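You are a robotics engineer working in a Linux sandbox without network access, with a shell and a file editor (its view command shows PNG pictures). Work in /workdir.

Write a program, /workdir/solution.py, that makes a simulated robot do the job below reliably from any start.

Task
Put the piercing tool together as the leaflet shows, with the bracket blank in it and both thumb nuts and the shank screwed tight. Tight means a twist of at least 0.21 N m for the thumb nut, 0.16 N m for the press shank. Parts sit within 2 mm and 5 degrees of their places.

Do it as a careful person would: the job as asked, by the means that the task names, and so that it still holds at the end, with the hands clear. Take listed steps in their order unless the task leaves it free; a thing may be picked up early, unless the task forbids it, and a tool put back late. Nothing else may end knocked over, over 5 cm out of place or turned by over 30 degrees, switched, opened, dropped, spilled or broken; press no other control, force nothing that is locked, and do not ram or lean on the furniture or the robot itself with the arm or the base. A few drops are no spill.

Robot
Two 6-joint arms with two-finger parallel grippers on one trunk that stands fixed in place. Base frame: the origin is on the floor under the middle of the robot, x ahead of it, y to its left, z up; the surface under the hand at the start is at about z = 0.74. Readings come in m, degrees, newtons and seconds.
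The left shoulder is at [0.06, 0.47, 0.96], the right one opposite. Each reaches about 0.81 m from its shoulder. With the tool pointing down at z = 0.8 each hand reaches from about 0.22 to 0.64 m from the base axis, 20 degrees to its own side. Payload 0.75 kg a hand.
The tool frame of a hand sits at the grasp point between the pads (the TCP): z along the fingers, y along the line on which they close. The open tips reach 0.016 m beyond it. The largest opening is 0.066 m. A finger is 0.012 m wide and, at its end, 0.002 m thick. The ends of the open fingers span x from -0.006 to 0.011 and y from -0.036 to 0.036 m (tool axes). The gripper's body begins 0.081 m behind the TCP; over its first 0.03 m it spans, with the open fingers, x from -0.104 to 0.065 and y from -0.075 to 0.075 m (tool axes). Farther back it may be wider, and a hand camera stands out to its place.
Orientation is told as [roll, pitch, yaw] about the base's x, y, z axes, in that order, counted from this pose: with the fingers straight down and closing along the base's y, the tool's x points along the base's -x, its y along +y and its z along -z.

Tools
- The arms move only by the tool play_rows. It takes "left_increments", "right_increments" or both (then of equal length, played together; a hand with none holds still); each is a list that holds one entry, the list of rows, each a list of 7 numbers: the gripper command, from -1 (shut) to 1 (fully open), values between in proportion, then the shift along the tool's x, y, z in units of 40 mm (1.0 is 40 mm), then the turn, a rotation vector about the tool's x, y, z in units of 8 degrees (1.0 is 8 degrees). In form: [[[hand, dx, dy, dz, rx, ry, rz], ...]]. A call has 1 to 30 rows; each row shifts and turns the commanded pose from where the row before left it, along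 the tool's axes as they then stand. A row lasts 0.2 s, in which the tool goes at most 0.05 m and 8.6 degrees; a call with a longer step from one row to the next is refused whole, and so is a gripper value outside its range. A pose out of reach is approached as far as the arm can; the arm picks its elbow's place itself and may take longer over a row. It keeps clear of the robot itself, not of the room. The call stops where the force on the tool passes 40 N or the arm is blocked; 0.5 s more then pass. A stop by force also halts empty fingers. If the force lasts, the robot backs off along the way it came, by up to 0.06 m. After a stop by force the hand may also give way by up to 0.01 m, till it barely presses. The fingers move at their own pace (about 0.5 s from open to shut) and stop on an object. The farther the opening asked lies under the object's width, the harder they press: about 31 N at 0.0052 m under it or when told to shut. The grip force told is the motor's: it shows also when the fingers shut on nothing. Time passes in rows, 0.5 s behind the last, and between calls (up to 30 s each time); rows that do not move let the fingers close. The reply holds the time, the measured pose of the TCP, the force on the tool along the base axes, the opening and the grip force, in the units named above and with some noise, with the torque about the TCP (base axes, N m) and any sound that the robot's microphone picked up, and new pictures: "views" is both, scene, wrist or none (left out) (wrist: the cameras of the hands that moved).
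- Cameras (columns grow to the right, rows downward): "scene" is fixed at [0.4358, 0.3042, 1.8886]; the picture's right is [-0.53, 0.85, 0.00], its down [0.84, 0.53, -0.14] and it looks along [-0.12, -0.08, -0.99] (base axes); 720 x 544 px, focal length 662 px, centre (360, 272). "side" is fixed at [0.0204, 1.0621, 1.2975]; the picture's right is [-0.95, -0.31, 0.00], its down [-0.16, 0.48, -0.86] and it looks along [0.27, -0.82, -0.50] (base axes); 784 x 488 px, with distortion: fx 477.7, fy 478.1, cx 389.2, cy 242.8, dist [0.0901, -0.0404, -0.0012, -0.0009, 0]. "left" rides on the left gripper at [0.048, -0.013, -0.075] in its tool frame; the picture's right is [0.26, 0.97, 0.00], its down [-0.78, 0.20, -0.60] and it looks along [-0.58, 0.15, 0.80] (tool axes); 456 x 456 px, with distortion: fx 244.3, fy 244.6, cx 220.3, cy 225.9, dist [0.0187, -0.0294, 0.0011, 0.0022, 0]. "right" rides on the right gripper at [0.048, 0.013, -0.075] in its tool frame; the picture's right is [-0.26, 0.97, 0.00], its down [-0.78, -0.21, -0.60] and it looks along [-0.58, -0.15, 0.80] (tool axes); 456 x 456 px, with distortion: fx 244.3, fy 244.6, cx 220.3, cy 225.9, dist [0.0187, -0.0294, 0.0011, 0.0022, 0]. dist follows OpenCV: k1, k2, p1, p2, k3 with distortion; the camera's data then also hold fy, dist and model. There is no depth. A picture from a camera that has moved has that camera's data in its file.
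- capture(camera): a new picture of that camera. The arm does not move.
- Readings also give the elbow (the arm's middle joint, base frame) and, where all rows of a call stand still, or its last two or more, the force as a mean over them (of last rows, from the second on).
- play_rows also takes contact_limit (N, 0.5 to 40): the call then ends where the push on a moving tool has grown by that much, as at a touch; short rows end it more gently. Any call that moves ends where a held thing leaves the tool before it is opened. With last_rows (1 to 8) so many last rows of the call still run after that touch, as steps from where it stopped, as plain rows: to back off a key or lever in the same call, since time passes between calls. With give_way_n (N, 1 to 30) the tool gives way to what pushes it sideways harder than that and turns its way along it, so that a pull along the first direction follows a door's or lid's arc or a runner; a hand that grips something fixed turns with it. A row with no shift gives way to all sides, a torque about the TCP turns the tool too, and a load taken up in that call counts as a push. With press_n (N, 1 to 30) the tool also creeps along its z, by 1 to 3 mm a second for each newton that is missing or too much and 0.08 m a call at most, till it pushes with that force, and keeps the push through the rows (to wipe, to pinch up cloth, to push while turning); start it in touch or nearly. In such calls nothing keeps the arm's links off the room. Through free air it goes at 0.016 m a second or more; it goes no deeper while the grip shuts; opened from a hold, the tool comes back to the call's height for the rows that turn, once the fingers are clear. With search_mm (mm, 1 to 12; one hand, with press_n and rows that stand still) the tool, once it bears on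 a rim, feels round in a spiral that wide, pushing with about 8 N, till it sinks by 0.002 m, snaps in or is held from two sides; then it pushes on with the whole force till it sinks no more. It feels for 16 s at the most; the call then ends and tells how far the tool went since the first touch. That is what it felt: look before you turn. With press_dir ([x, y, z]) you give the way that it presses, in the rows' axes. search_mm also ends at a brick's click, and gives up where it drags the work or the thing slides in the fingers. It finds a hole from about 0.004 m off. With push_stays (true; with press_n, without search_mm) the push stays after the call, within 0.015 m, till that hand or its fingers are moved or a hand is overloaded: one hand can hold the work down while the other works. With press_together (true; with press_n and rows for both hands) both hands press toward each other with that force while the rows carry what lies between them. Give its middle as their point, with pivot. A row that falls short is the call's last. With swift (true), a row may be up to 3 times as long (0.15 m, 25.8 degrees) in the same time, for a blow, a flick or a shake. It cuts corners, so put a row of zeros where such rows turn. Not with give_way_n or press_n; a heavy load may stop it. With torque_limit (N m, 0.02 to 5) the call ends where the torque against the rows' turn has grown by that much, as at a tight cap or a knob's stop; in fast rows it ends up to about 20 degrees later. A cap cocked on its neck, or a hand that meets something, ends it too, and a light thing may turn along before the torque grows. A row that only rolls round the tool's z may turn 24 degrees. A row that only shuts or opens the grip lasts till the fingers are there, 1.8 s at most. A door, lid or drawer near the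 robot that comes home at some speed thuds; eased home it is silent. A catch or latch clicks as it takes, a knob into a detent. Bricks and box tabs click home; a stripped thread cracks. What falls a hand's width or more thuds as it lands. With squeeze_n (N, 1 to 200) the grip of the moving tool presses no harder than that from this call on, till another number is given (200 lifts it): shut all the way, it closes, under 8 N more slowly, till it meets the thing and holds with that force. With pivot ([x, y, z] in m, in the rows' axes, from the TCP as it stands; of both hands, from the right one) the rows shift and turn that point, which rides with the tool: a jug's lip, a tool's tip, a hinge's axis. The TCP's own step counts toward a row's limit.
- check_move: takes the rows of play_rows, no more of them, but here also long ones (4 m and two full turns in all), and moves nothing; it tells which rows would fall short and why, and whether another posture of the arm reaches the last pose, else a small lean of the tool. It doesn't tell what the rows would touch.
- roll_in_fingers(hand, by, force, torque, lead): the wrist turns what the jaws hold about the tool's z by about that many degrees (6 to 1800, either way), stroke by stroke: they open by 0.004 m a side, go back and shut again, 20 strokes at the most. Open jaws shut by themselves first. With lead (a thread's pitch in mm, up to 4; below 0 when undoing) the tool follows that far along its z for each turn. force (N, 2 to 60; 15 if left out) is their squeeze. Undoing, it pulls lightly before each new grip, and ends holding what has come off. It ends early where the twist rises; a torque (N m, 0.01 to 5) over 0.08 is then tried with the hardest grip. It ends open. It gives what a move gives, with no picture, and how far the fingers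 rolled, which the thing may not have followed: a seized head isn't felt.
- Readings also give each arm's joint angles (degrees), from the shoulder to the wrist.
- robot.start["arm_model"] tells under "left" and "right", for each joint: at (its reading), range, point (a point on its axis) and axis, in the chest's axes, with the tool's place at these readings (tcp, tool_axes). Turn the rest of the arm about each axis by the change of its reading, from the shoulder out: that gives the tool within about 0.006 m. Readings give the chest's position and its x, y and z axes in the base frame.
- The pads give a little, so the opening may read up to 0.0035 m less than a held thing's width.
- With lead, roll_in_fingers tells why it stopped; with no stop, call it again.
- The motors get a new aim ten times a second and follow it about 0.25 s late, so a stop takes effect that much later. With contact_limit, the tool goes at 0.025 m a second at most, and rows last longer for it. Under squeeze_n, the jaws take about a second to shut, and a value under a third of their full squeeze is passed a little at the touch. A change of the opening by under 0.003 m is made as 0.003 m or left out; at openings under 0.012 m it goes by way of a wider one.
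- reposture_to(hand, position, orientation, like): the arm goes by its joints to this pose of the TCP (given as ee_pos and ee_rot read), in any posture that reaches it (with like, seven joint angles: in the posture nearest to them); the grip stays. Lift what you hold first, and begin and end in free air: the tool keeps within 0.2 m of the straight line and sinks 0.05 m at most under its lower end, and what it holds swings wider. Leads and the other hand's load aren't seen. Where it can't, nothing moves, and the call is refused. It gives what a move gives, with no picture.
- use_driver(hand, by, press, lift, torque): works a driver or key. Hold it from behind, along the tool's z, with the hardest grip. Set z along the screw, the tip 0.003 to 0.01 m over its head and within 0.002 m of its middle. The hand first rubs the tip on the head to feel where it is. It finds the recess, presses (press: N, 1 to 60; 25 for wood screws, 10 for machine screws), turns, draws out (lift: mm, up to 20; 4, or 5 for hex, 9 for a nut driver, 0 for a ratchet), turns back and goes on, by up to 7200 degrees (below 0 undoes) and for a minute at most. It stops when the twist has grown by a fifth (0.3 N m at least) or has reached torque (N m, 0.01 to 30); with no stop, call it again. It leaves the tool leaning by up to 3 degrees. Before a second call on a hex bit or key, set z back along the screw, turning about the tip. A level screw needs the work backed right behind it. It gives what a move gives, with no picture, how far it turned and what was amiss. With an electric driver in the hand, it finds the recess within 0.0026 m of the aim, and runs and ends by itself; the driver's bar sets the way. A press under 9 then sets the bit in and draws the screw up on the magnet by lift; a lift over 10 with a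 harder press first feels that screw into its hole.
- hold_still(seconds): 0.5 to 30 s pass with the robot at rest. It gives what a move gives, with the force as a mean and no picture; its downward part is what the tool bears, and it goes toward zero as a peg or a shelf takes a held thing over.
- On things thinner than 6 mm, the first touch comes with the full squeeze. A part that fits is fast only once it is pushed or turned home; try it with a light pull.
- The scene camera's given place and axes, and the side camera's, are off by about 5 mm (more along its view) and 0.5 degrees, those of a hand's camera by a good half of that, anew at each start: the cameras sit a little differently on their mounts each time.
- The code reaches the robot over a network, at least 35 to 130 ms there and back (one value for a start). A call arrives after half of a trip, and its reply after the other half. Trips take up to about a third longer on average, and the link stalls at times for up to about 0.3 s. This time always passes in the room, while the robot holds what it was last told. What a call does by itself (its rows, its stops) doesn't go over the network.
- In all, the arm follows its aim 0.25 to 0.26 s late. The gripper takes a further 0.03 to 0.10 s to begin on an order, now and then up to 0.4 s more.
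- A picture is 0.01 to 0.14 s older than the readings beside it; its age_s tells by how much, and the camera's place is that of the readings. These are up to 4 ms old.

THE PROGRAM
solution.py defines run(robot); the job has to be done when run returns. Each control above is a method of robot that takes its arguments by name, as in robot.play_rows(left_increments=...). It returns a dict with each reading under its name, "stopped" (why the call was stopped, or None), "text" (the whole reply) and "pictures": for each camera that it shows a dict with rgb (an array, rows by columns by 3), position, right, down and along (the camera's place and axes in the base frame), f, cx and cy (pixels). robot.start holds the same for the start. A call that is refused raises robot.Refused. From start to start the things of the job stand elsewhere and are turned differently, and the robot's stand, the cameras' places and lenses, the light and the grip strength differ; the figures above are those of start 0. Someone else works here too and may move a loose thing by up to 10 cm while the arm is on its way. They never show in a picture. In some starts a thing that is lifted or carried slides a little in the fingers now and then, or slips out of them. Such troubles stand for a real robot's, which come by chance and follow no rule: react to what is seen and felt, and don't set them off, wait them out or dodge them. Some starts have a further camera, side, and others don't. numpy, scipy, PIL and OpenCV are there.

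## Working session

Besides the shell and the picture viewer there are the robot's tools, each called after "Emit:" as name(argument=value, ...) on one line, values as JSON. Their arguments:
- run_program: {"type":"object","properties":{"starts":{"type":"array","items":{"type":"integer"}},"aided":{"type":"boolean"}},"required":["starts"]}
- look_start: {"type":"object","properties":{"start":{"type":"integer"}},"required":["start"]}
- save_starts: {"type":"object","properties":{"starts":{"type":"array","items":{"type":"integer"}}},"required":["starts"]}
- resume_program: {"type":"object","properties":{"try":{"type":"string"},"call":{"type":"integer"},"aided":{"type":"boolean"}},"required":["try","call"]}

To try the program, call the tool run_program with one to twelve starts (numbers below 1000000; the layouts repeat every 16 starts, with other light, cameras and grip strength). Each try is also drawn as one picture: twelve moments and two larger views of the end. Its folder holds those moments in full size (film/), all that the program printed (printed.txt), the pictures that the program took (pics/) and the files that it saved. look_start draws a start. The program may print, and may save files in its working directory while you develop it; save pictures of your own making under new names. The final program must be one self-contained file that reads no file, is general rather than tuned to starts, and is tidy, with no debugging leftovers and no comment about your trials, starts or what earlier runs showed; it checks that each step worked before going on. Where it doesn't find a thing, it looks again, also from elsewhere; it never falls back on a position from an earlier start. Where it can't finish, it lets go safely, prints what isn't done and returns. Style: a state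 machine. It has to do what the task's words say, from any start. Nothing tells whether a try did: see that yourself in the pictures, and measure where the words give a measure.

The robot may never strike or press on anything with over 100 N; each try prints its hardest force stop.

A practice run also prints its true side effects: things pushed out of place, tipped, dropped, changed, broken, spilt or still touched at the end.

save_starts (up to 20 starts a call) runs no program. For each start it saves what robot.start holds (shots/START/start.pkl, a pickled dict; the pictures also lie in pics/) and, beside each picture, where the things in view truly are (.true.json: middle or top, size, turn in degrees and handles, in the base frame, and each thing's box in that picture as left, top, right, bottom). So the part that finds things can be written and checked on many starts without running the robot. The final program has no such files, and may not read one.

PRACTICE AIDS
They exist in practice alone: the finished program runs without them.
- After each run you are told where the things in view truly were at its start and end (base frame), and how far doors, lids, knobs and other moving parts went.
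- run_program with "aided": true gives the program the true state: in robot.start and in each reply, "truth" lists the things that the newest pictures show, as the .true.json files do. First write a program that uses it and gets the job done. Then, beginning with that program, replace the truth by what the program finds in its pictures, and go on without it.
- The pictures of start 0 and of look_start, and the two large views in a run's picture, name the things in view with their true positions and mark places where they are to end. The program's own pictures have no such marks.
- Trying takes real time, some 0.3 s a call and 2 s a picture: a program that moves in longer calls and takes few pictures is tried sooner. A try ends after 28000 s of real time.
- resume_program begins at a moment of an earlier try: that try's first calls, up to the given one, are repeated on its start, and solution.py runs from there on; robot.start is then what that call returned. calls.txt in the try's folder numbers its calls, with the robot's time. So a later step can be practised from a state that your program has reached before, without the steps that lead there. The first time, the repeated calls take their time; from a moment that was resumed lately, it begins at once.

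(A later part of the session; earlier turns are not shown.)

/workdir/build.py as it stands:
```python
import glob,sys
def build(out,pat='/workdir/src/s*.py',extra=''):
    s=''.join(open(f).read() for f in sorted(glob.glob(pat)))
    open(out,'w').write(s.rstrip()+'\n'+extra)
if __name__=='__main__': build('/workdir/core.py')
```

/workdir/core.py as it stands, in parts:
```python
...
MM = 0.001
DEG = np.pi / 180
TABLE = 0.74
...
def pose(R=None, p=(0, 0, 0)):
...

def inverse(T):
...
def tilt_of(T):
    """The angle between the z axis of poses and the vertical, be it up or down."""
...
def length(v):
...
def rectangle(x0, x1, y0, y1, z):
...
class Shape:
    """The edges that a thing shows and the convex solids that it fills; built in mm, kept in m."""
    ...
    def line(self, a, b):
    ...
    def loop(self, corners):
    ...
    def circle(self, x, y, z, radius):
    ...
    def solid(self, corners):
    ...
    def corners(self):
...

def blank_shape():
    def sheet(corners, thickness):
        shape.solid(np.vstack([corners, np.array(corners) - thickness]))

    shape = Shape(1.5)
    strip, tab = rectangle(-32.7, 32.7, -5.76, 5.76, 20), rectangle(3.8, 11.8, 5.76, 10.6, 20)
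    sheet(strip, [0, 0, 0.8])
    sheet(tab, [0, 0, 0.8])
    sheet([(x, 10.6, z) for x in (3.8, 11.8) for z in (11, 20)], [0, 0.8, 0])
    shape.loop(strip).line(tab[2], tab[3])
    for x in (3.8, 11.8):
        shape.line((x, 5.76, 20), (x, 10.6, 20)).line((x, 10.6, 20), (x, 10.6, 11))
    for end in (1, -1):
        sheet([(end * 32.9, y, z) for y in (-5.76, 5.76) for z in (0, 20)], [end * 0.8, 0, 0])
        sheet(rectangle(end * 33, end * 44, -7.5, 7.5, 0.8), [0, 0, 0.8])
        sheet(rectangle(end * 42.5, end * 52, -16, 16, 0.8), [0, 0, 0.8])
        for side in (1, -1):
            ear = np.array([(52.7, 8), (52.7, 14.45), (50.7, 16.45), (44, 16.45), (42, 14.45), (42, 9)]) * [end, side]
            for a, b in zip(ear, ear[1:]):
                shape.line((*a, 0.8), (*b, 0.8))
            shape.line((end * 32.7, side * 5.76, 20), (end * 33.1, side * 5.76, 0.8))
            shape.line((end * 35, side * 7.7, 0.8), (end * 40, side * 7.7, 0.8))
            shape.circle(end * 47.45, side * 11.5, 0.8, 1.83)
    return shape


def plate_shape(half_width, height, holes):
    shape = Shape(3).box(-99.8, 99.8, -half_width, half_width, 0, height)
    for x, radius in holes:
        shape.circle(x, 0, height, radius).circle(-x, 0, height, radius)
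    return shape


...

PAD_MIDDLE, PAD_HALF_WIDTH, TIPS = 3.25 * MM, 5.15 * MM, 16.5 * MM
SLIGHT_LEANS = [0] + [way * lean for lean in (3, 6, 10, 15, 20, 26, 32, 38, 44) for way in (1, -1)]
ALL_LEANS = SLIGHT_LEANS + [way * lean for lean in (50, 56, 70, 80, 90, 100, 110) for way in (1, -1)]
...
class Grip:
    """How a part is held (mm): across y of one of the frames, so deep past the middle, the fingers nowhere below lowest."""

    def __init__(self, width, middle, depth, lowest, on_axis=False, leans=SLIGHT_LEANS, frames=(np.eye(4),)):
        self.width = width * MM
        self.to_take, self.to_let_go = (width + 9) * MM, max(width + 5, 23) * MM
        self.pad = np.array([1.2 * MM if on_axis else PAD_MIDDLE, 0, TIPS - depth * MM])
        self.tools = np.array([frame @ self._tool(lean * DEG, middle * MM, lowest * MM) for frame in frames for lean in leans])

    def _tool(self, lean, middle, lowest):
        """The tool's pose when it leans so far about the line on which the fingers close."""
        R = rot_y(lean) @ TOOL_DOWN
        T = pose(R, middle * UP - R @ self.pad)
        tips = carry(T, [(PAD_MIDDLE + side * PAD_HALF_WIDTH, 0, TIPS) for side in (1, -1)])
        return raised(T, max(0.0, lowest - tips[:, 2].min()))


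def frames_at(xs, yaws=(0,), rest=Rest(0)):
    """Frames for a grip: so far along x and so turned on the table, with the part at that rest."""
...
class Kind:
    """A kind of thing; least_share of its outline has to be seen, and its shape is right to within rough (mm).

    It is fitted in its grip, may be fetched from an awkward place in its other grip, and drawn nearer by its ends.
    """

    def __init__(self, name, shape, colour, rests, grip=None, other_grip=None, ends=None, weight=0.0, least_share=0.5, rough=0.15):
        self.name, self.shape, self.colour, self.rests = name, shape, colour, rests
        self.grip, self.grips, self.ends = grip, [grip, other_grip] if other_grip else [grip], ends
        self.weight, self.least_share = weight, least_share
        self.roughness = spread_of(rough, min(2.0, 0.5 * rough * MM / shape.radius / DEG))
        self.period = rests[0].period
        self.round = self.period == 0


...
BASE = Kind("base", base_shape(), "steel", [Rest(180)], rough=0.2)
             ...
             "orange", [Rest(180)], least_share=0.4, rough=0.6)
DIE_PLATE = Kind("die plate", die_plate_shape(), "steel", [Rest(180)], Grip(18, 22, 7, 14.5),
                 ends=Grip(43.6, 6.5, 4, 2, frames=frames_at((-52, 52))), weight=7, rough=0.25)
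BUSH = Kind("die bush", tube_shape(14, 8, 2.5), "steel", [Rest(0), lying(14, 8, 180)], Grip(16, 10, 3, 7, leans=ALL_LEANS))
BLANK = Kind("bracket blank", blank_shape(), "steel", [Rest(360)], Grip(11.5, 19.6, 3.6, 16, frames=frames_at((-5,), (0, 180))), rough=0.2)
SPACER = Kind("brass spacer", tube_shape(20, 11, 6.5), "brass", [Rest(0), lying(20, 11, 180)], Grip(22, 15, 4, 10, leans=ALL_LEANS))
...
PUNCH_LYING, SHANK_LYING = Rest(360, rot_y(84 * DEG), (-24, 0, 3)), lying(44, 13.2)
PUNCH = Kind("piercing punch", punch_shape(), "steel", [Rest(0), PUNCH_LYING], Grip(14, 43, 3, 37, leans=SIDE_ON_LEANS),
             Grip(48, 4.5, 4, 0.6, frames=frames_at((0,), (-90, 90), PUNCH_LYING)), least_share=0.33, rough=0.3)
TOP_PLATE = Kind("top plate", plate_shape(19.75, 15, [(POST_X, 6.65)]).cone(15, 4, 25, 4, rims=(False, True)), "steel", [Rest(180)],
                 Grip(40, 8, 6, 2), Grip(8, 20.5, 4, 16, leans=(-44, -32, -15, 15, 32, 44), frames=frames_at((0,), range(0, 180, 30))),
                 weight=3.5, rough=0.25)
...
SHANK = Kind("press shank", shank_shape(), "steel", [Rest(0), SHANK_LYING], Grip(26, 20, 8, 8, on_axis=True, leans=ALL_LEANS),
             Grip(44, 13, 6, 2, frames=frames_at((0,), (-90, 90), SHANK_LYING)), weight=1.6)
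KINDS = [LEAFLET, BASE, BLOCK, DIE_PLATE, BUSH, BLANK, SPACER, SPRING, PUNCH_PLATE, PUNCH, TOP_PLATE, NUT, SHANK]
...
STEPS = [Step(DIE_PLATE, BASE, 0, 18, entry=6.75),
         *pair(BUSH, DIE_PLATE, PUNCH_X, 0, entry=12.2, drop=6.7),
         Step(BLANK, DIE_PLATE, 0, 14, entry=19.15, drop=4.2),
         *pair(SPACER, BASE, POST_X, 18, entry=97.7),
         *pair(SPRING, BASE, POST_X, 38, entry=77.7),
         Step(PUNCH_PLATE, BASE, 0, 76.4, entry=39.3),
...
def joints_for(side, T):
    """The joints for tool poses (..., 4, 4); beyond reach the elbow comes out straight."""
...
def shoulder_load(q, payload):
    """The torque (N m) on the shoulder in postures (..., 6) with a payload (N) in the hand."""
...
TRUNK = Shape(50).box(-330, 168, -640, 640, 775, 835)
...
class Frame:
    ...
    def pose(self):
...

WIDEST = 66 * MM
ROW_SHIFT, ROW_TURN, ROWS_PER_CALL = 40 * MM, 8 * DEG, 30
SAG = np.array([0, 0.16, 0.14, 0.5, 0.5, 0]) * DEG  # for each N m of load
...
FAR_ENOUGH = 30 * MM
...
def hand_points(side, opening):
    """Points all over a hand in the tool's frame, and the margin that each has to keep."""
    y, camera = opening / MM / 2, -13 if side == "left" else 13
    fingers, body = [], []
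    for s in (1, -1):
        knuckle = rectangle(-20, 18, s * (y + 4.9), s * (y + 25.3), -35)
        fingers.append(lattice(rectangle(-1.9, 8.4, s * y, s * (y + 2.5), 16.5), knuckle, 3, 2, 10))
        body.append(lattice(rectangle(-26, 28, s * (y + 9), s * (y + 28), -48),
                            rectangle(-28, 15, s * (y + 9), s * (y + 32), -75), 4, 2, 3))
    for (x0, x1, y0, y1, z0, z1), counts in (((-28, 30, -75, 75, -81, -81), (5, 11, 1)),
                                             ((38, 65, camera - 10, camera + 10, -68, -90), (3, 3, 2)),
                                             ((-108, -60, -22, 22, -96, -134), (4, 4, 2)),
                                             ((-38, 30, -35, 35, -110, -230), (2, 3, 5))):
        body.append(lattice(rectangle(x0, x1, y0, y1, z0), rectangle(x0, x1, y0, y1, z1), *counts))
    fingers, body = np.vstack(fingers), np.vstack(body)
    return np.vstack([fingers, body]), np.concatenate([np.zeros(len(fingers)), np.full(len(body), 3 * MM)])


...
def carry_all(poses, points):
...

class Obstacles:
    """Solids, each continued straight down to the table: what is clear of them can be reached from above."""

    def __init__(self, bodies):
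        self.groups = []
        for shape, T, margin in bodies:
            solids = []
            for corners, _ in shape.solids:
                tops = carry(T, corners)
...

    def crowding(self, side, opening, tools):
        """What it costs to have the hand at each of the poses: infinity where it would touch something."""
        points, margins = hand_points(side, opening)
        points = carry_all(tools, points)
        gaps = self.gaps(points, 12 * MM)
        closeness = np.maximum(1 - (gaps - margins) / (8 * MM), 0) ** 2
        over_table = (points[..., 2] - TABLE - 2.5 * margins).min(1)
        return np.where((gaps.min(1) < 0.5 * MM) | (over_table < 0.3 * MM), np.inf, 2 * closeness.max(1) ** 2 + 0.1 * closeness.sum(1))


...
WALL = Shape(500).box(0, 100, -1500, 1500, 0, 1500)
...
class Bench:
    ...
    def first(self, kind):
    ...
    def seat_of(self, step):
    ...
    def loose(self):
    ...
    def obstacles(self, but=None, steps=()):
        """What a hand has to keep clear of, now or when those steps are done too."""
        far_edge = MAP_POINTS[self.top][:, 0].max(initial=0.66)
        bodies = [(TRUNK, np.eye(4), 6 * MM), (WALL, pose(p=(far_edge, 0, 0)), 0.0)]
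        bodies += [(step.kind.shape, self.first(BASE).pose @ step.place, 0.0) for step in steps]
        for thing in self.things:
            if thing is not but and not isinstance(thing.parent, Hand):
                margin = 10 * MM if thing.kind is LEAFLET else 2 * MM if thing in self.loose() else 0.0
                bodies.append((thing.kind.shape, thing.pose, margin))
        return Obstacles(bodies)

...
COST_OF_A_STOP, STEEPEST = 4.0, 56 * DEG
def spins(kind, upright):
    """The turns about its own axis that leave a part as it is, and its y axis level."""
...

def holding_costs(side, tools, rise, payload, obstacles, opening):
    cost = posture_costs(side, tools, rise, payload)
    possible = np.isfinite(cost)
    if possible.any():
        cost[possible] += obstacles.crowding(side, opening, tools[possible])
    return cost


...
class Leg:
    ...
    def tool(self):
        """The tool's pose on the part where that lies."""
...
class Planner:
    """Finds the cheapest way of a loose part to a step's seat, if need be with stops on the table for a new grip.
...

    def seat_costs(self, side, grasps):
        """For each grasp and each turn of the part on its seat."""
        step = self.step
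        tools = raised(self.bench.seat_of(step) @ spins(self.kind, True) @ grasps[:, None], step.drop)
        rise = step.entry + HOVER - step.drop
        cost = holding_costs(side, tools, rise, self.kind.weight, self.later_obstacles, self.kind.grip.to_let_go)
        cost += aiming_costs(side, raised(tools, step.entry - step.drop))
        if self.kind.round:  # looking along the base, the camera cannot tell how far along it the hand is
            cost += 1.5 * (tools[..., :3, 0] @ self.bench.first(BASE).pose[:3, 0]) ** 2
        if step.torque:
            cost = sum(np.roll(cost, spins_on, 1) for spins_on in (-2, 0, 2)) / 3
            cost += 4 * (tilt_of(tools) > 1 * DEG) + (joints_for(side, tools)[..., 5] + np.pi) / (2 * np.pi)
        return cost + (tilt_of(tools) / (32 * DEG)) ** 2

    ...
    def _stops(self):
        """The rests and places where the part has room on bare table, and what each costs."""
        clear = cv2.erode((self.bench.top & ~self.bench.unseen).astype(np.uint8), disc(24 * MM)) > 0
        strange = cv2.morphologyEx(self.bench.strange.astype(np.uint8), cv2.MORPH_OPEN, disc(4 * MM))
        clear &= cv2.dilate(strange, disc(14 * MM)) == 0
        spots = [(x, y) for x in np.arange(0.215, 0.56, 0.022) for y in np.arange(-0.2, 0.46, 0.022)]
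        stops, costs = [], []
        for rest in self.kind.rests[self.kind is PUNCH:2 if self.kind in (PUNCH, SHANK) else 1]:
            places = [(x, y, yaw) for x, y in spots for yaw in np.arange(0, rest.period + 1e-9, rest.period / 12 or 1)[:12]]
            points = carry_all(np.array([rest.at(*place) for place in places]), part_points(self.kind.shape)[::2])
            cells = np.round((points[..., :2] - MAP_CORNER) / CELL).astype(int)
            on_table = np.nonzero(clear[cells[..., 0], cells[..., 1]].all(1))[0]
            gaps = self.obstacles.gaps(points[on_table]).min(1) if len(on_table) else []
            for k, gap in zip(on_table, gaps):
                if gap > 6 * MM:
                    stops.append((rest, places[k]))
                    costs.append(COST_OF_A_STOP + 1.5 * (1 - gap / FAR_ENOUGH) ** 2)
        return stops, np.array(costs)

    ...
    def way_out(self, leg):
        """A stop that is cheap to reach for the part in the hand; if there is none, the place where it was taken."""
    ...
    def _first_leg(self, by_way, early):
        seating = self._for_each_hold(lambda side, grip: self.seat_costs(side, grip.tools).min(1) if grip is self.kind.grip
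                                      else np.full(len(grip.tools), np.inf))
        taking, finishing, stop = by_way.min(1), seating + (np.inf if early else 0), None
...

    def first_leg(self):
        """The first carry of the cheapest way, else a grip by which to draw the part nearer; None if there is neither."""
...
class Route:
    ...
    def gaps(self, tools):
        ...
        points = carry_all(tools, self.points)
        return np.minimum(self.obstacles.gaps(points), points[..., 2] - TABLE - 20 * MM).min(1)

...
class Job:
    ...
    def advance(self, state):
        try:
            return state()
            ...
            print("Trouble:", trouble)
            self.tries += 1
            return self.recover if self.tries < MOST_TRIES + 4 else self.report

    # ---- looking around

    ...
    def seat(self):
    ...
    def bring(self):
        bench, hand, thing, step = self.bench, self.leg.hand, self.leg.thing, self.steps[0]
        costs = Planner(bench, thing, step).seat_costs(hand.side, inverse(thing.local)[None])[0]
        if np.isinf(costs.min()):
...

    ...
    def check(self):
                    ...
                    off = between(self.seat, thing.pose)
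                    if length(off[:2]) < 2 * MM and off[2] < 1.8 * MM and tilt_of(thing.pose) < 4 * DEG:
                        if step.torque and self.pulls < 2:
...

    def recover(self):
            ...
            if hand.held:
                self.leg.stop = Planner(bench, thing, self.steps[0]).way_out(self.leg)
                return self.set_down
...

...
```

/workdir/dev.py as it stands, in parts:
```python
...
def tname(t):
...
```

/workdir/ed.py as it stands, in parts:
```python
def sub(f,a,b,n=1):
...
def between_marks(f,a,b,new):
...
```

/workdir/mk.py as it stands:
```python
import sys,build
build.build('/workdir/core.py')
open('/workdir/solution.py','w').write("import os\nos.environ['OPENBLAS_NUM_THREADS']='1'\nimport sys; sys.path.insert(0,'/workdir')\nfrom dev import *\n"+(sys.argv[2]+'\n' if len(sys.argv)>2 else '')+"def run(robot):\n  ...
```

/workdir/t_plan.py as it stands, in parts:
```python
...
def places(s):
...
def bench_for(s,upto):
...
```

View /workdir/v/a.png

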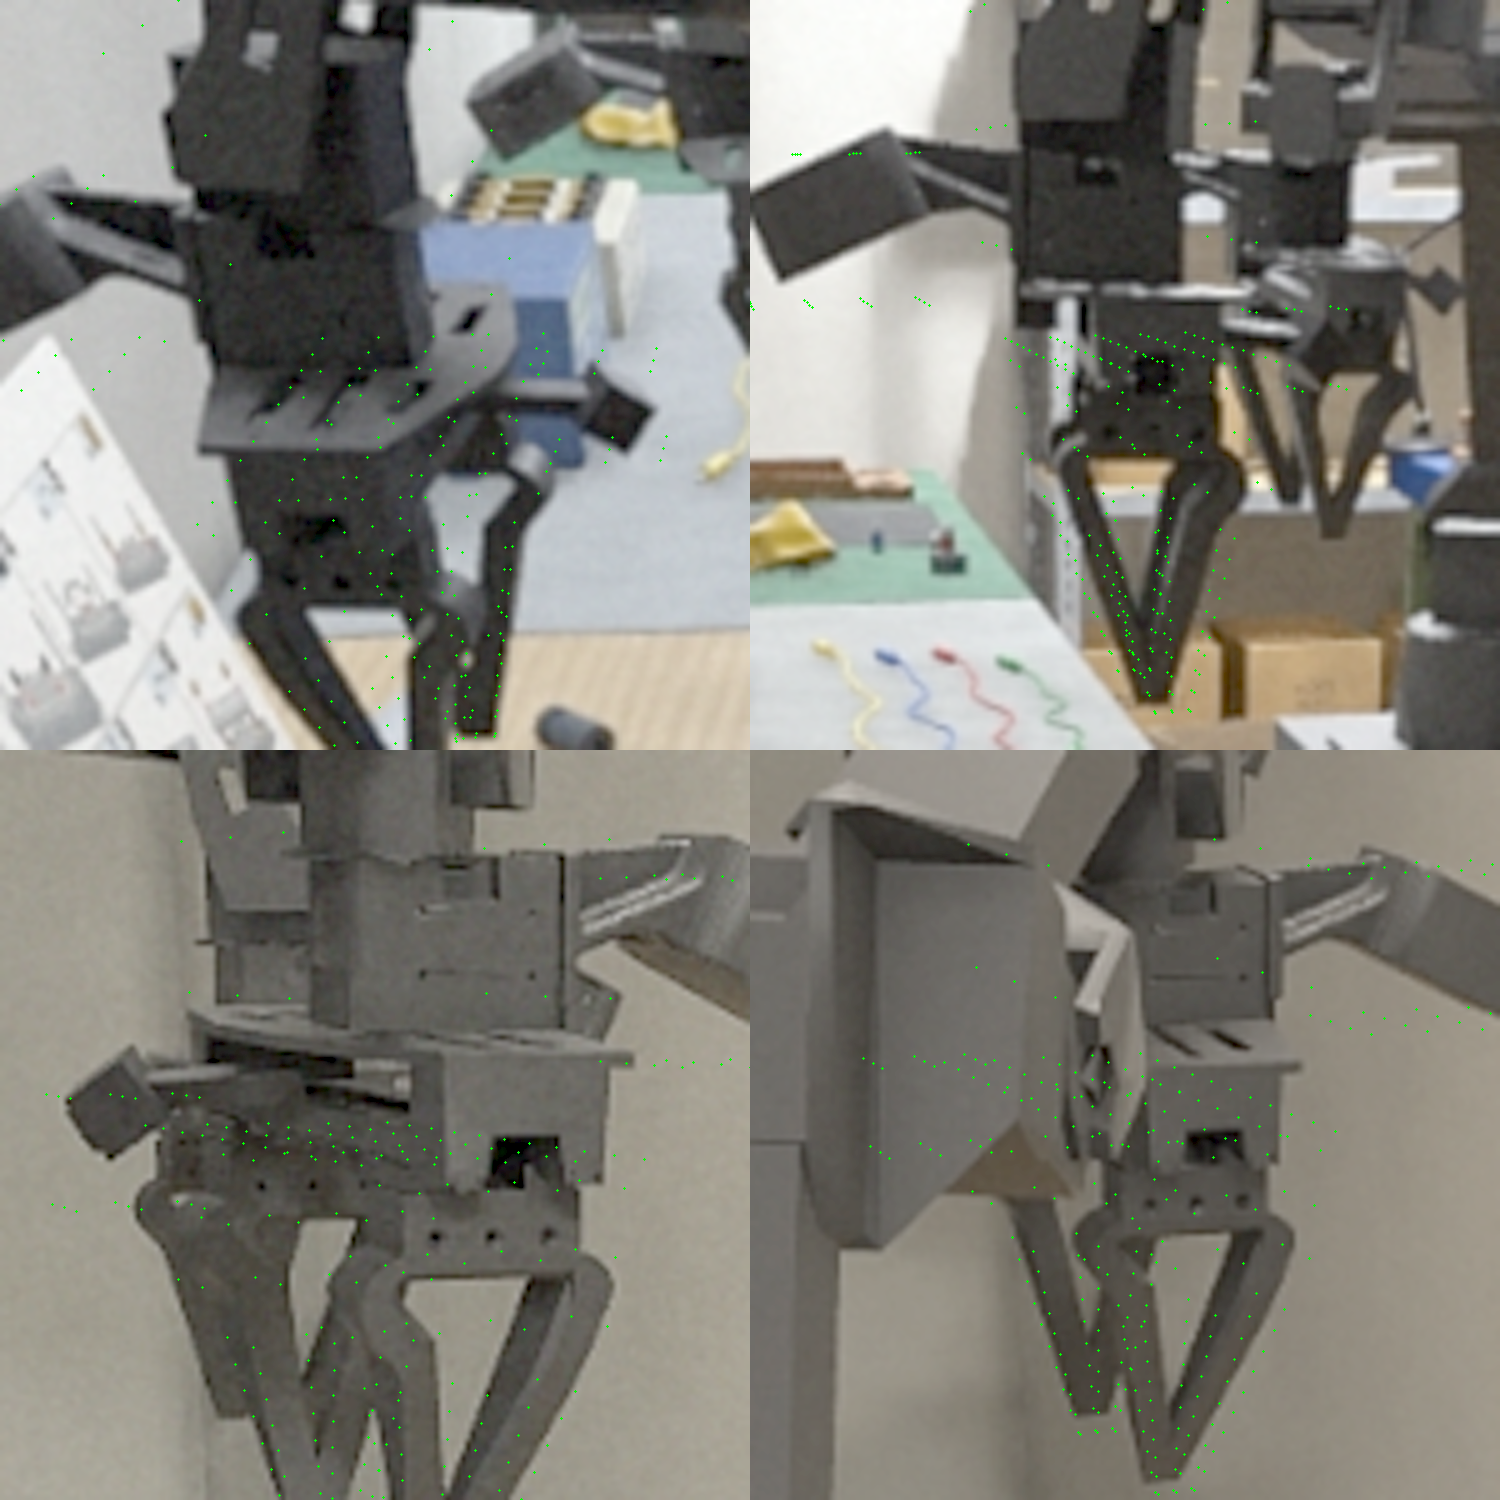

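```bash
cd /workdir && cat ed.py && cat > t_x.py <<'E'
from ed import *
between_marks('s25','def blank_shape():','def plate_shape(','''def blank_shape():
    def sheet(corners, thickness):
        shape.solid(np.vstack([corners, np.array(corners) - thickness]))

    shape, top, foot = Shape(1.5), 21.0, 1.8
    strip, tab = rectangle(-33, 33, -5.7, 5.7, top), rectangle(4, 12, 5.7, 10.3, top)
    sheet(strip, [0, 0, 1])
    sheet(tab, [0, 0, 1])
    sheet([(x, 10.3, z) for x in (4, 12) for z in (12, top)], [0, 1, 0])
    shape.loop(strip).line(tab[2], tab[3])
    for x in (4, 12):
        shape.line((x, 5.7, top), (x, 10.3, top)).line((x, 10.3, top), (x, 10.3, 12))
    for end in (1, -1):
        sheet([(end * 33.2, y, z) for y in (-5.7, 5.7) for z in (0, top)], [end, 0, 0])
        sheet(rectangle(end * 33, end * 44, -7.5, 7.5, foot), [0, 0, foot])
        sheet(rectangle(end * 42.8, end * 52.3, -16, 16, foot), [0, 0, foot])
        for side in (1, -1):
            ear = np.array([(52.9, 8), (52.9, 14.45), (50.9, 16.45), (44.4, 16.45), (42.4, 14.45), (42.4, 9)]) * [end, side]
            for a, b in zip(ear, ear[1:]):
                shape.line((*a, foot), (*b, foot))
            shape.line((end * 33, side * 5.7, top), (end * 33.8, side * 5.7, foot))
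            shape.line((end * 35, side * 7.7, foot), (end * 40, side * 7.7, foot))
            shape.circle(end * 47.8, side * 11.6, foot, 1.93)
    return shape


''')
sub('s27','''self.to_take, self.to_let_go = (width + 9) * MM, max(width + 5, 23) * MM''','''self.to_take, self.to_let_go = np.minimum(np.array([width + 9, max(width + 5, 23)]) * MM, WIDEST)''')
sub('s45','WIDEST = 66 * MM\n','')
sub('s27','PAD_MIDDLE, PAD_HALF_WIDTH, TIPS = 3.25 * MM, 5.15 * MM, 16.5 * MM','WIDEST, PAD_MIDDLE, PAD_HALF_WIDTH, TIPS = 66 * MM, 3.25 * MM, 5.15 * MM, 16.5 * MM')
sub('s27','''Grip(18, 22, 7, 14.5),
                 ends=''','''Grip(18, 22, 7, 14.5),
                 Grip(62.6, 26, 4, 19, frames=frames_at((0,), (-90, 90))), ends=''')
sub('s27','''ends=Grip(43.6, 6.5, 4, 2, frames=frames_at((-52, 52))), weight=7, rough=0.25)''','''ends=Grip(43.6, 6.5, 4, 2, frames=frames_at((-52, 52))),
                 weight=7, rough=0.25)''')
sub('s27','Grip(16, 10, 3, 7, leans=ALL_LEANS)','Grip(16, 10.5, 2.5, 7.7, leans=ALL_LEANS)')
sub('s27','''Grip(11.5, 19.6, 3.6, 16, frames=frames_at((-5,), (0, 180))), rough=0.2)''','''Grip(11.5, 20, 3.6, 16.3, frames=frames_at((-5,), (0, 180))),
             least_share=0.42, rough=0.2)''')
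sub('s27','entry=12.2, drop=6.7','entry=12.2, drop=7')
sub('s55','''(((-28, 30, -75, 75, -81, -81), (5, 11, 1)),''','''(((-37, 30, -75, 75, -81, -81), (7, 11, 1)),''')
sub('s55','''((-108, -60, -22, 22, -96, -134), (4, 4, 2)),''','''((-113, -60, -22, 22, -96, -134), (4, 4, 2)),''')
sub('s55','''class Obstacles:''','''def room_by_trunk(side, tools):
    """How far the hand stays from where the robot holds it off its trunk, which it does as if the fingers were open."""
    points = hand_points(side, WIDEST)[0]
    ahead, above = (tools[:, axis, :3] @ points.T + tools[:, axis, 3:] - TRUNK.corners[:, axis].max() for axis in (0, 2))
    return np.hypot(np.maximum(ahead, 0), np.maximum(above, 0)).min(1) - 15 * MM


class Obstacles:''')
between_marks('s55','    def crowding(','\n\n\n@@','') if 0 else None
sub('s55','''    def crowding(self, side, opening, tools):
        """What it costs to have the hand at each of the poses: infinity where it would touch something."""
        points, margins = hand_points(side, opening)
        points = carry_all(tools, points)
        gaps = self.gaps(points, 12 * MM)
        closeness = np.maximum(1 - (gaps - margins) / (8 * MM), 0) ** 2
        over_table = (points[..., 2] - TABLE - 2.5 * margins).min(1)
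        return np.where((gaps.min(1) < 0.5 * MM) | (over_table < 0.3 * MM), np.inf, 2 * closeness.max(1) ** 2 + 0.1 * closeness.sum(1))
''','''    def crowding(self, side, opening, tools, least=0.5 * MM):
        """What it costs to have the hand at each of the poses: infinity where it keeps less than the least gap."""
        points, margins = hand_points(side, opening)
        points = carry_all(tools, points)
        gaps, by_trunk = self.gaps(points, 12 * MM), room_by_trunk(side, tools)
        closeness = np.maximum(1 - (gaps - margins) / (8 * MM), 0) ** 2
        over_table = (points[..., 2] - TABLE - 2.5 * margins).min(1)
        costs = 2 * closeness.max(1) ** 2 + 0.1 * closeness.sum(1) + 4 * np.maximum(1 - by_trunk / (12 * MM), 0) ** 2
        return np.where((gaps.min(1) < least) | (over_table < 0.3 * MM) | (by_trunk < 0), np.inf, costs)
''')
sub('s60','(TRUNK, np.eye(4), 6 * MM), (WALL','(TRUNK, np.eye(4), 0.0), (WALL')
sub('s70','''        return np.minimum(self.obstacles.gaps(points), points[..., 2] - TABLE - 20 * MM).min(1)''','''        gaps = np.minimum(self.obstacles.gaps(points), points[..., 2] - TABLE - 20 * MM).min(1)
        return np.minimum(gaps, room_by_trunk(self.hand.side, tools) + 8 * MM)''')
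sub('s65','''def holding_costs(side, tools, rise, payload, obstacles, opening):''','''def holding_costs(side, tools, rise, payload, obstacles, opening, least=0.5 * MM):''')
sub('s65','obstacles.crowding(side, opening, tools[possible])','obstacles.crowding(side, opening, tools[possible], least)')
sub('s65','''    def seat_costs(self, side, grasps):
        """For each grasp and each turn of the part on its seat."""''','''    def seat_costs(self, side, grasps, least_gap=1 * MM):
        """For each grasp and each turn of the part on its seat."""''')
sub('s65','self.later_obstacles, self.kind.grip.to_let_go)','self.later_obstacles, self.kind.grip.to_let_go, least_gap)')
sub('s65','''        if self.kind.round:  # looking along the base, the camera cannot tell how far along it the hand is
            cost += 1.5 * (tools[..., :3, 0] @ self.bench.first(BASE).pose[:3, 0]) ** 2
''','''        along_base = tools[..., :3, 0] @ self.bench.first(BASE).pose[:3, 0]
        if self.kind is BUSH:  # the camera belongs over the die's block, which only the fingers' steeper flank clears
            cost[along_base * step.seat[0, 3] > 0] = np.inf
            cost += (tilt_of(tools) / (12 * DEG)) ** 2
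        elif self.kind.round:  # looking along the base, the camera cannot tell how far along it the hand is
            cost += 1.5 * along_base ** 2
''')
sub('s65','''                    costs.append(COST_OF_A_STOP + 1.5 * (1 - gap / FAR_ENOUGH) ** 2)''','''                    failed = sum(length(tool[:2, 3] - places[k][:2]) < 50 * MM for tool in self.failures)
                    costs.append(COST_OF_A_STOP + 1.5 * (1 - gap / FAR_ENOUGH) ** 2 + failed)''')
sub('s80','seat_costs(hand.side, inverse(thing.local)[None])[0]','seat_costs(hand.side, inverse(thing.local)[None], -1 * MM)[0]')
sub('s80','off[2] < 1.8 * MM','off[2] < 2.2 * MM')
sub('s80','''            self.tries += 1
            return self.recover if''','''            self.tries += 1
            if state in (self.pick, self.set_down):
                self.failures.append(self.leg.tool)
            return self.recover if''')
sub('s80','Planner(bench, thing, self.steps[0]).way_out(self.leg)','Planner(bench, thing, self.steps[0], self.failures).way_out(self.leg)')
E
python t_x.py && python build.py && (timeout 560 python t_all.py 0 1 2 3 4 5 6 7 > v/a.txt & timeout 560 python t_all.py 8 9 10 11 12 13 14 15 > v/b.txt; wait; cat v/a.txt v/b.txt)
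```

```text
def sub(f,a,b,n=1):
    import glob
    f=glob.glob('/workdir/src/'+f+'*.py')[0] if f[0]=='s' and f[1].isdigit() else f
    s=open(f).read();assert s.count(a)>=1,(f,a);assert n==0 or s.count(a)==1,('many',f,a);open(f,'w').write(s.replace(a,b))
def between_marks(f,a,b,new):
    import glob
    f=glob.glob('/workdir/src/'+f+'*.py')[0] if f[0]=='s' and f[1].isdigit() else f
    s=open(f).read();i=s.index(a);j=s.index(b,i+1) if b else len(s);open(f,'w').write(s[:i]+new+s[j:])
0 9s 
1 13s die plate(242,328,105):8so
2 12s die plate(396,257,-103):23o punch plate(704,329,135):20
3 12s punch/(675,-182,-82):21so
4 12s 
5 11s punch/(577,139,129):18s
6 8s shank/(602,-179,23):23sko
7 18s punch plate(687,543,-115):26o punch/(593,73,36):NONE EARLY punch/(593,73,36):20so top plate(691,-191,74):11so
8 17s punch/(490,56,72):18k
9 9s shank/(685,-217,114):19so
10 13s die plate(222,321,-104):8so
11 12s top plate(638,-258,128):9so
12 11s 
13 10s 
14 14s die bush(510,-26):NONE
15 13s die plate(445,282,-14):8so
```

```bash
cd /workdir && cat t_why.py; grep -m3 -E "plan die bush|survey.*base" runs/024_start14/log.txt | cut -c1-500; python t_why.py 14:1
```

```text
from t_plan import *
def why(b,t,st):
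    p=Planner(b,t,st);print('==',tname(t),'taking',p._taking_costs(p.obstacles).min().round(1),'seating',min(p.seat_costs(h,t.kind.grip.tools).min() for h in SIDES).round(1))
    tools=((t.pose@spins(t.kind,t.rest is t.kind.rests[0]))[None]@t.kind.grip.tools[:,None]).reshape(-1,4,4);R=[]
    names=['trunk','wall']+[o.kind.name for o in b.things if o is not t]
    for h in SIDES:
        pc=posture_costs(h,tools,LOOK_RISE,t.kind.weight);pts,m=hand_points(h,t.kind.grip.to_take)
        for T,c in zip(tools,pc):
            if np.isfinite(c):
                P=carry_all(T[None],pts)[0];g=[]
                for grp in p.obstacles.groups:
                    o=Obstacles([]);o.groups=[grp];g.append((o.gaps(P)-m))
                g=np.array(g);k,j=np.unravel_index(g.argmin(),g.shape)
                R.append((g.min(),f'{h[0]} slant {np.arccos(-T[2,2])/DEG:.0f} c{c:.1f} gap {g.min()*1e3:.1f} {names[k]} pt {(pts[j]*1e3).round()} table {(P[:,2]-TABLE-2.5*m).min()*1e3:.1f}'))
    for _,s in sorted(R)[::-1][:3]: print('  ',s)
if __name__=='__main__':
  for a in sys.argv[1:]:
    s,i=map(int,a.split(':'));b=bench_for(s,i)
    for t in b.loose():
        if t.kind is STEPS[i].kind and Planner(b,t,STEPS[i]).first_leg() is None: why(b,t,STEPS[i])
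[5 14s]    survey5 3.8s + leaflet(647,-6,-91) base(417,13,-89) top plate(604,-340,71) punch plate(522,355,79) die plate(271,275,113) block(419,-212,90) blank(282,421,-30) shank/(239,-125,42) nut(304,-194) nut(501,-131) die spring(603,277) die spring(388,173) spacer(428,355) spacer(501,101) punch/(319,-4,62) punch/(458,-348,170) die bush(247,-4) die bush(492,-18) - 
[108 242s]    plan die bush(263,-8) right lean 10 cost 3.8 stop None
[108 242s]    plan die bush(508,-23) right lean 15 cost 4.1 stop None
== die bush(510,-26) taking inf seating 1.9
   r slant 26 c1.5 gap -1.9 base pt [  9. -18.  11.] table 7.7
   r slant 15 c0.5 gap -2.3 base pt [ 9. 18. 11.] table 7.7
   r slant 20 c0.4 gap -2.4 base pt [ 9. 18. 11.] table 7.7
```

```bash
cd /workdir && cat > t_x.py <<'E'
from ed import *
sub('s65','def seat_costs(self, side, grasps, least_gap=1 * MM):','def seat_costs(self, side, grip, grasps, least_gap=1 * MM):')
sub('s65','self.later_obstacles, self.kind.grip.to_let_go, least_gap)','self.later_obstacles, grip.to_let_go, least_gap)')
sub('s65','''self.seat_costs(side, grip.tools).min(1) if grip is self.kind.grip
                                      else''','''self.seat_costs(side, grip, grip.tools).min(1) if grip.fits
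                                      else''')
sub('s80','seat_costs(hand.side, inverse(thing.local)[None], -1 * MM)','seat_costs(hand.side, self.leg.grip, inverse(thing.local)[None], -1 * MM)')
sub('s27','''    """How a part is held (mm): across y of one of the frames, so deep past the middle, the fingers nowhere below lowest."""

    def __init__(self, width, middle, depth, lowest, on_axis=False, leans=SLIGHT_LEANS, frames=(np.eye(4),)):
        self.width = width * MM
''','''    """How a part is held (mm): across y of one of the frames, so deep past the middle, the fingers nowhere below lowest.

    A grip that fits may take the part right to its seat.
    """

    def __init__(self, width, middle, depth, lowest, on_axis=False, leans=SLIGHT_LEANS, frames=(np.eye(4),), fits=True):
        self.width, self.fits = width * MM, fits
''')
sub('s27','It is fitted in its grip, may be fetched from an awkward place in its other grip, and drawn nearer by its ends.','Its other grip is for awkward places; by its ends it can be drawn nearer.')
sub('s27','frames=frames_at((0,), (-90, 90), PUNCH_LYING))','frames=frames_at((0,), (-90, 90), PUNCH_LYING), fits=False)')
sub('s27','frames=frames_at((0,), range(0, 180, 30)))','frames=frames_at((0,), range(0, 180, 30)), fits=False)')
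sub('s27','frames=frames_at((0,), (-90, 90), SHANK_LYING))','frames=frames_at((0,), (-90, 90), SHANK_LYING), fits=False)')
sub('s27','Grip(62.6, 26, 4, 19, frames','Grip(62.6, 26, 4, 19, leans=ALL_LEANS, frames')
sub('t_why.py','p.seat_costs(h,t.kind.grip.tools)','p.seat_costs(h,t.kind.grip,t.kind.grip.tools)')
E
python t_x.py; cat > t_x.py <<'E'
from t_plan import *
for s in range(16):
    b=bench_for(s,0)
    for t in b.loose():
        if t.kind is DIE_PLATE:
            p=Planner(b,t,STEPS[0]);l=p.first_leg();print(s,tname(t),l.hand.side,'%.1f'%l.cost,l.grip.width,l.stop is not None,'tilt %.0f'%(tilt_of(l.grasp)/DEG),end=' | ')
            for g in t.kind.grips:
                c=p.seat_costs(l.hand.side,g,g.tools);i,j=np.unravel_index(c.argmin(),c.shape);T=b.seat_of(STEPS[0])@spins(t.kind,True)[j]@g.tools[i]
                print('%.1f tilt %.0f load %.1f'%(c.min(),tilt_of(T)/DEG,shoulder_load(joints_for(l.hand.side,T),7)),end='; ')
            print()
E
python t_x.py
```

```text
0 die plate(278,358,-97) left 0.7 0.018000000000000002 False tilt 6 | 0.4 tilt 3 load 10.2; 0.4 tilt 3 load 10.2; 
1 die plate(242,328,105) left 3.6 0.0626 False tilt 6 | 0.4 tilt 3 load 10.2; 0.4 tilt 3 load 10.1; 
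2 die plate(396,257,-103) left 23.4 0.0626 False tilt 38 | inf tilt 0 load 13.8; 17.9 tilt 44 load 13.9; 
3 die plate(301,131,-122) left 0.4 0.018000000000000002 False tilt 3 | 0.4 tilt 3 load 11.5; 0.4 tilt 3 load 11.5; 
4 die plate(368,408,-60) left 0.5 0.018000000000000002 False tilt 3 | 0.4 tilt 3 load 11.1; 0.4 tilt 6 load 10.8; 
5 die plate(394,415,-179) left 0.5 0.018000000000000002 False tilt 6 | 0.5 tilt 6 load 11.9; 0.5 tilt 6 load 11.8; 
6 die plate(286,175,-45) left 0.5 0.018000000000000002 False tilt 3 | 0.5 tilt 3 load 11.8; 0.5 tilt 3 load 11.8; 
7 die plate(459,454,13) left 0.5 0.018000000000000002 False tilt 3 | 0.5 tilt 3 load 11.8; 0.5 tilt 3 load 11.8; 
8 die plate(289,289,82) left 0.5 0.018000000000000002 False tilt 6 | 0.5 tilt 6 load 11.7; 0.5 tilt 3 load 11.8; 
9 die plate(267,-16,-94) left 0.7 0.018000000000000002 False tilt 6 | 0.5 tilt 6 load 11.8; 0.5 tilt 6 load 11.7; 
10 die plate(222,321,-104) left 4.0 0.0626 False tilt 15 | 0.5 tilt 3 load 11.8; 0.5 tilt 6 load 11.8; 
11 die plate(354,383,85) left 0.6 0.018000000000000002 False tilt 6 | 0.5 tilt 6 load 11.9; 0.5 tilt 6 load 11.8; 
12 die plate(249,217,-47) left 0.6 0.018000000000000002 False tilt 10 | 0.4 tilt 3 load 9.8; 0.4 tilt 3 load 9.8; 
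13 die plate(262,121,100) left 0.7 0.018000000000000002 False tilt 10 | 0.6 tilt 10 load 11.9; 0.7 tilt 10 load 12.0; 
14 die plate(290,267,-67) left 10.5 0.018000000000000002 True tilt 3 | 9.9 tilt 26 load 13.3; 9.4 tilt 38 load 13.2; 
15 die plate(445,282,-14) left 4.0 0.0626 False tilt 6 | 0.4 tilt 3 load 10.7; 0.4 tilt 3 load 10.7; 
```

```bash
cd /workdir && python lg.py 024_start6 1172 1206 'survey|see (base|die pl|top|punch pl)' | cut -c1-150
```

```text
1172 grip r 38.4 -> 38.7 0.0 
1173 move r 25.9 off [0.9 -3.1 2.4 0. 0.1 0.1] F [0.6 0.3 0.9] 
1174 move r 3.9 off [0.4 -1.6 0.5 -0.3 0.1 0.1] F [-0.7 -1.9 1.2] 
1175 move r 9.5 off [0.3 0.1 0.3 0. -0.1 -0.2] F [-0.3 -0.7 0.7] 
1176 move r 9.3 off [0.5 0.8 0.8 0.2 -0.2 -0.1] F [-0.2 -0.4 0.7] 
1177 move r 3.1 off [0.6 0.8 1.5 0.3 -0.2 -0.1] F [-0.5 -0.9 1.1] 
1178 move r 3.2 off [0.4 0.7 0.3 0.2 -0.1 -0.1] F [-0.5 -0.7 0.5] 
1179 see nut 0.81 n410 d2.2 [-0.3 0.3 1.1 0.3 0.5 -0. ]
1180 move r 1.8 off [0.4 0.2 -0.1 0.1 -0.1 -0.1] F [-0.7 -2. -0.6] 
1181 grip r 0.0 -> 27.0 29.0 
1181 *lift nut L
1182 move r 16.0 off [0.7 0.3 0.1 0.1 -0.2 0. ] F [0.4 0.4 -1.9] 
1183 see nut 0.82 n305 d0.5 [-0.3 0.1 0.4 -0.5 -0.9 -0. ]
1183 *set_down nut L
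1184 reply play_rows ['stopped in row 5 (right hand): the held thing left the tool; the commanded pose is now the measured one']
1184 move r 129.7 off [101.8 -55.9 31.5 1.9 -1.7 -149.3] F [-0.2 -0.8 1.3] stopped in row 5 (
1184 PRINT Trouble: stopped in row 5 (right hand): the held thing left the tool; the commanded pose is now the measured one
1184 *recover nut L
1187 grip r 34.4 -> 33.9 0.1 
1187 *choose nut L
1188 move r 694.8 off [2.8 -1.7 1. -0.1 0.3 -0.4] F [1.5 -3. 0.8] 
1190 plan nut(302,-130) right lean -0 cost 5.1 stop (0, array([237., -68., 0.]))
1190 *pick nut L
1191 grip r 66.0 -> 65.9 0.2 
1192 move r 675.1 off [-0.2 -0.3 -0.9 -0.1 0.2 0.3] F [-1.5 -3. 0.2] 
1193 see nut 0.68 n294 d4.6 [0.3 -0.1 -4.4 -0.1 -0.1 -0. ]
1193 see wooden block 0.84 n521 d3.2 [1.5 0.2 2.8 0. -0.3 -0.1]
1194 grip r 38.4 -> 38.1 0.0 
1195 move r 28.1 off [-0.2 -1.2 0.1 0. 0.1 0. ] F [0. 0.5 1. ] 
1196 move r 8.9 off [-0.2 -1.1 -1.4 -0.4 0.1 0. ] F [-0.8 -2.4 1.8] 
1197 move r 8.4 off [-0.1 -0.9 -0.9 -0.3 0. 0. ] F [-1.2 -3.4 0.5] 
1198 see nut 0.64 n397 d2.4 [0.9 0.3 -1.5 0. 0.1 0. ]
1199 move r 2.1 off [-0.8 -0.7 1. -0.3 0.2 0.1] F [-4.5 -6.3 7.5] 
1200 grip r 0.0 -> 27.0 29.0 
1200 *lift nut L
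1201 move r 16.0 off [-0.4 -0.9 -2.8 -0.2 0.1 -0.1] F [0.6 -0.9 -3. ] 
1202 see nut 0.70 n294 d0.5 [-1.1 -0. 0.7 -0.1 0.6 0. ]
1202 *set_down nut L
1203 reply play_rows ['stopped in row 18 (right hand): the held thing left the tool; the commanded pose is now the measured one']
1203 move r 90.1 off [20.5 -16.1 32.9 -0.1 -0.9 -49. ] F [-0.4 -0.3 0.1] stopped in row 18 
1203 PRINT Trouble: stopped in row 18 (right hand): the held thing left the tool; the commanded pose is now the measured one
1203 *recover nut L
1206 grip r 34.4 -> 33.9 0.0 
1206 *choose nut L
```

```bash
cd /workdir && st(){ python lg.py $1 $2 $3 | grep -E "\*|plan|PRINT|DONE" | grep -vE "turn|regrip" | cut -c1-90 | tr '\n' '|'; echo; }; st 024_start9 1389 1500; st 024_start9 880 1160; st 024_start8 860 900
```

```text
1389 DONE nut L tries 2 misses 0 strokes 9 [0.3 0.1 0. ] tilt 0.0|1389 *choose shank|1391 plan shank/(685,-217,113) right OTHER lean -90 cost 17.9 stop (1, array([281., -112.,|1391 *pick shank|1407 *lift shank|1409 *set_down shank|1418 *choose shank|1420 plan shank/(281,-112,60) left lean 44 cost 9.1 stop (0, array([237., -68., 0.]))|1420 *pick shank|1433 *lift shank|1435 *set_down shank|1444 *choose shank|1447 plan shank(237,-70) left lean -0 cost 1.2 stop None|1447 *pick shank|1451 *choose shank|1454 plan shank/(271,-166,-107) right lean 90 cost 13.1 stop (1, array([259., -112., 330.]|1454 *pick shank|1457 *choose shank|1459 plan shank/(276,-151,66) right lean -50 cost 9.2 stop (0, array([237., -68., 0.]))|1459 *pick shank|1462 *choose shank|1464 plan shank(273,-158) right lean -0 cost 5.2 stop (0, array([237., -68., 0.]))|1464 *pick shank|1474 *lift shank|1476 *set_down shank|1485 *choose shank|1488 plan shank(238,-67) left lean -0 cost 1.2 stop None|1488 *pick shank|
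1157 *check nut R|1159 DONE nut R tries 1 misses 0 strokes 26 [0.6 0.5 0. ] tilt 0.0|1159 *choose nut L|
871 *lift punch L|873 *bring punch L|873 PRINT Trouble: the punch cannot be brought to its seat as it is held|873 *recover punch L|875 *set_down punch L|884 *choose punch L|886 plan punch/(436,371,90) left lean -44 cost 11.7 stop None|886 *pick punch L|899 *lift punch L|
```

```bash
cd /workdir && python mk.py "" && rm -rf runs/00* runs/01* runs/020* runs/021* runs/022*; df -h . | tail -1
```

```text
/dev/vda        252G  4.6G   77G   6% /
```

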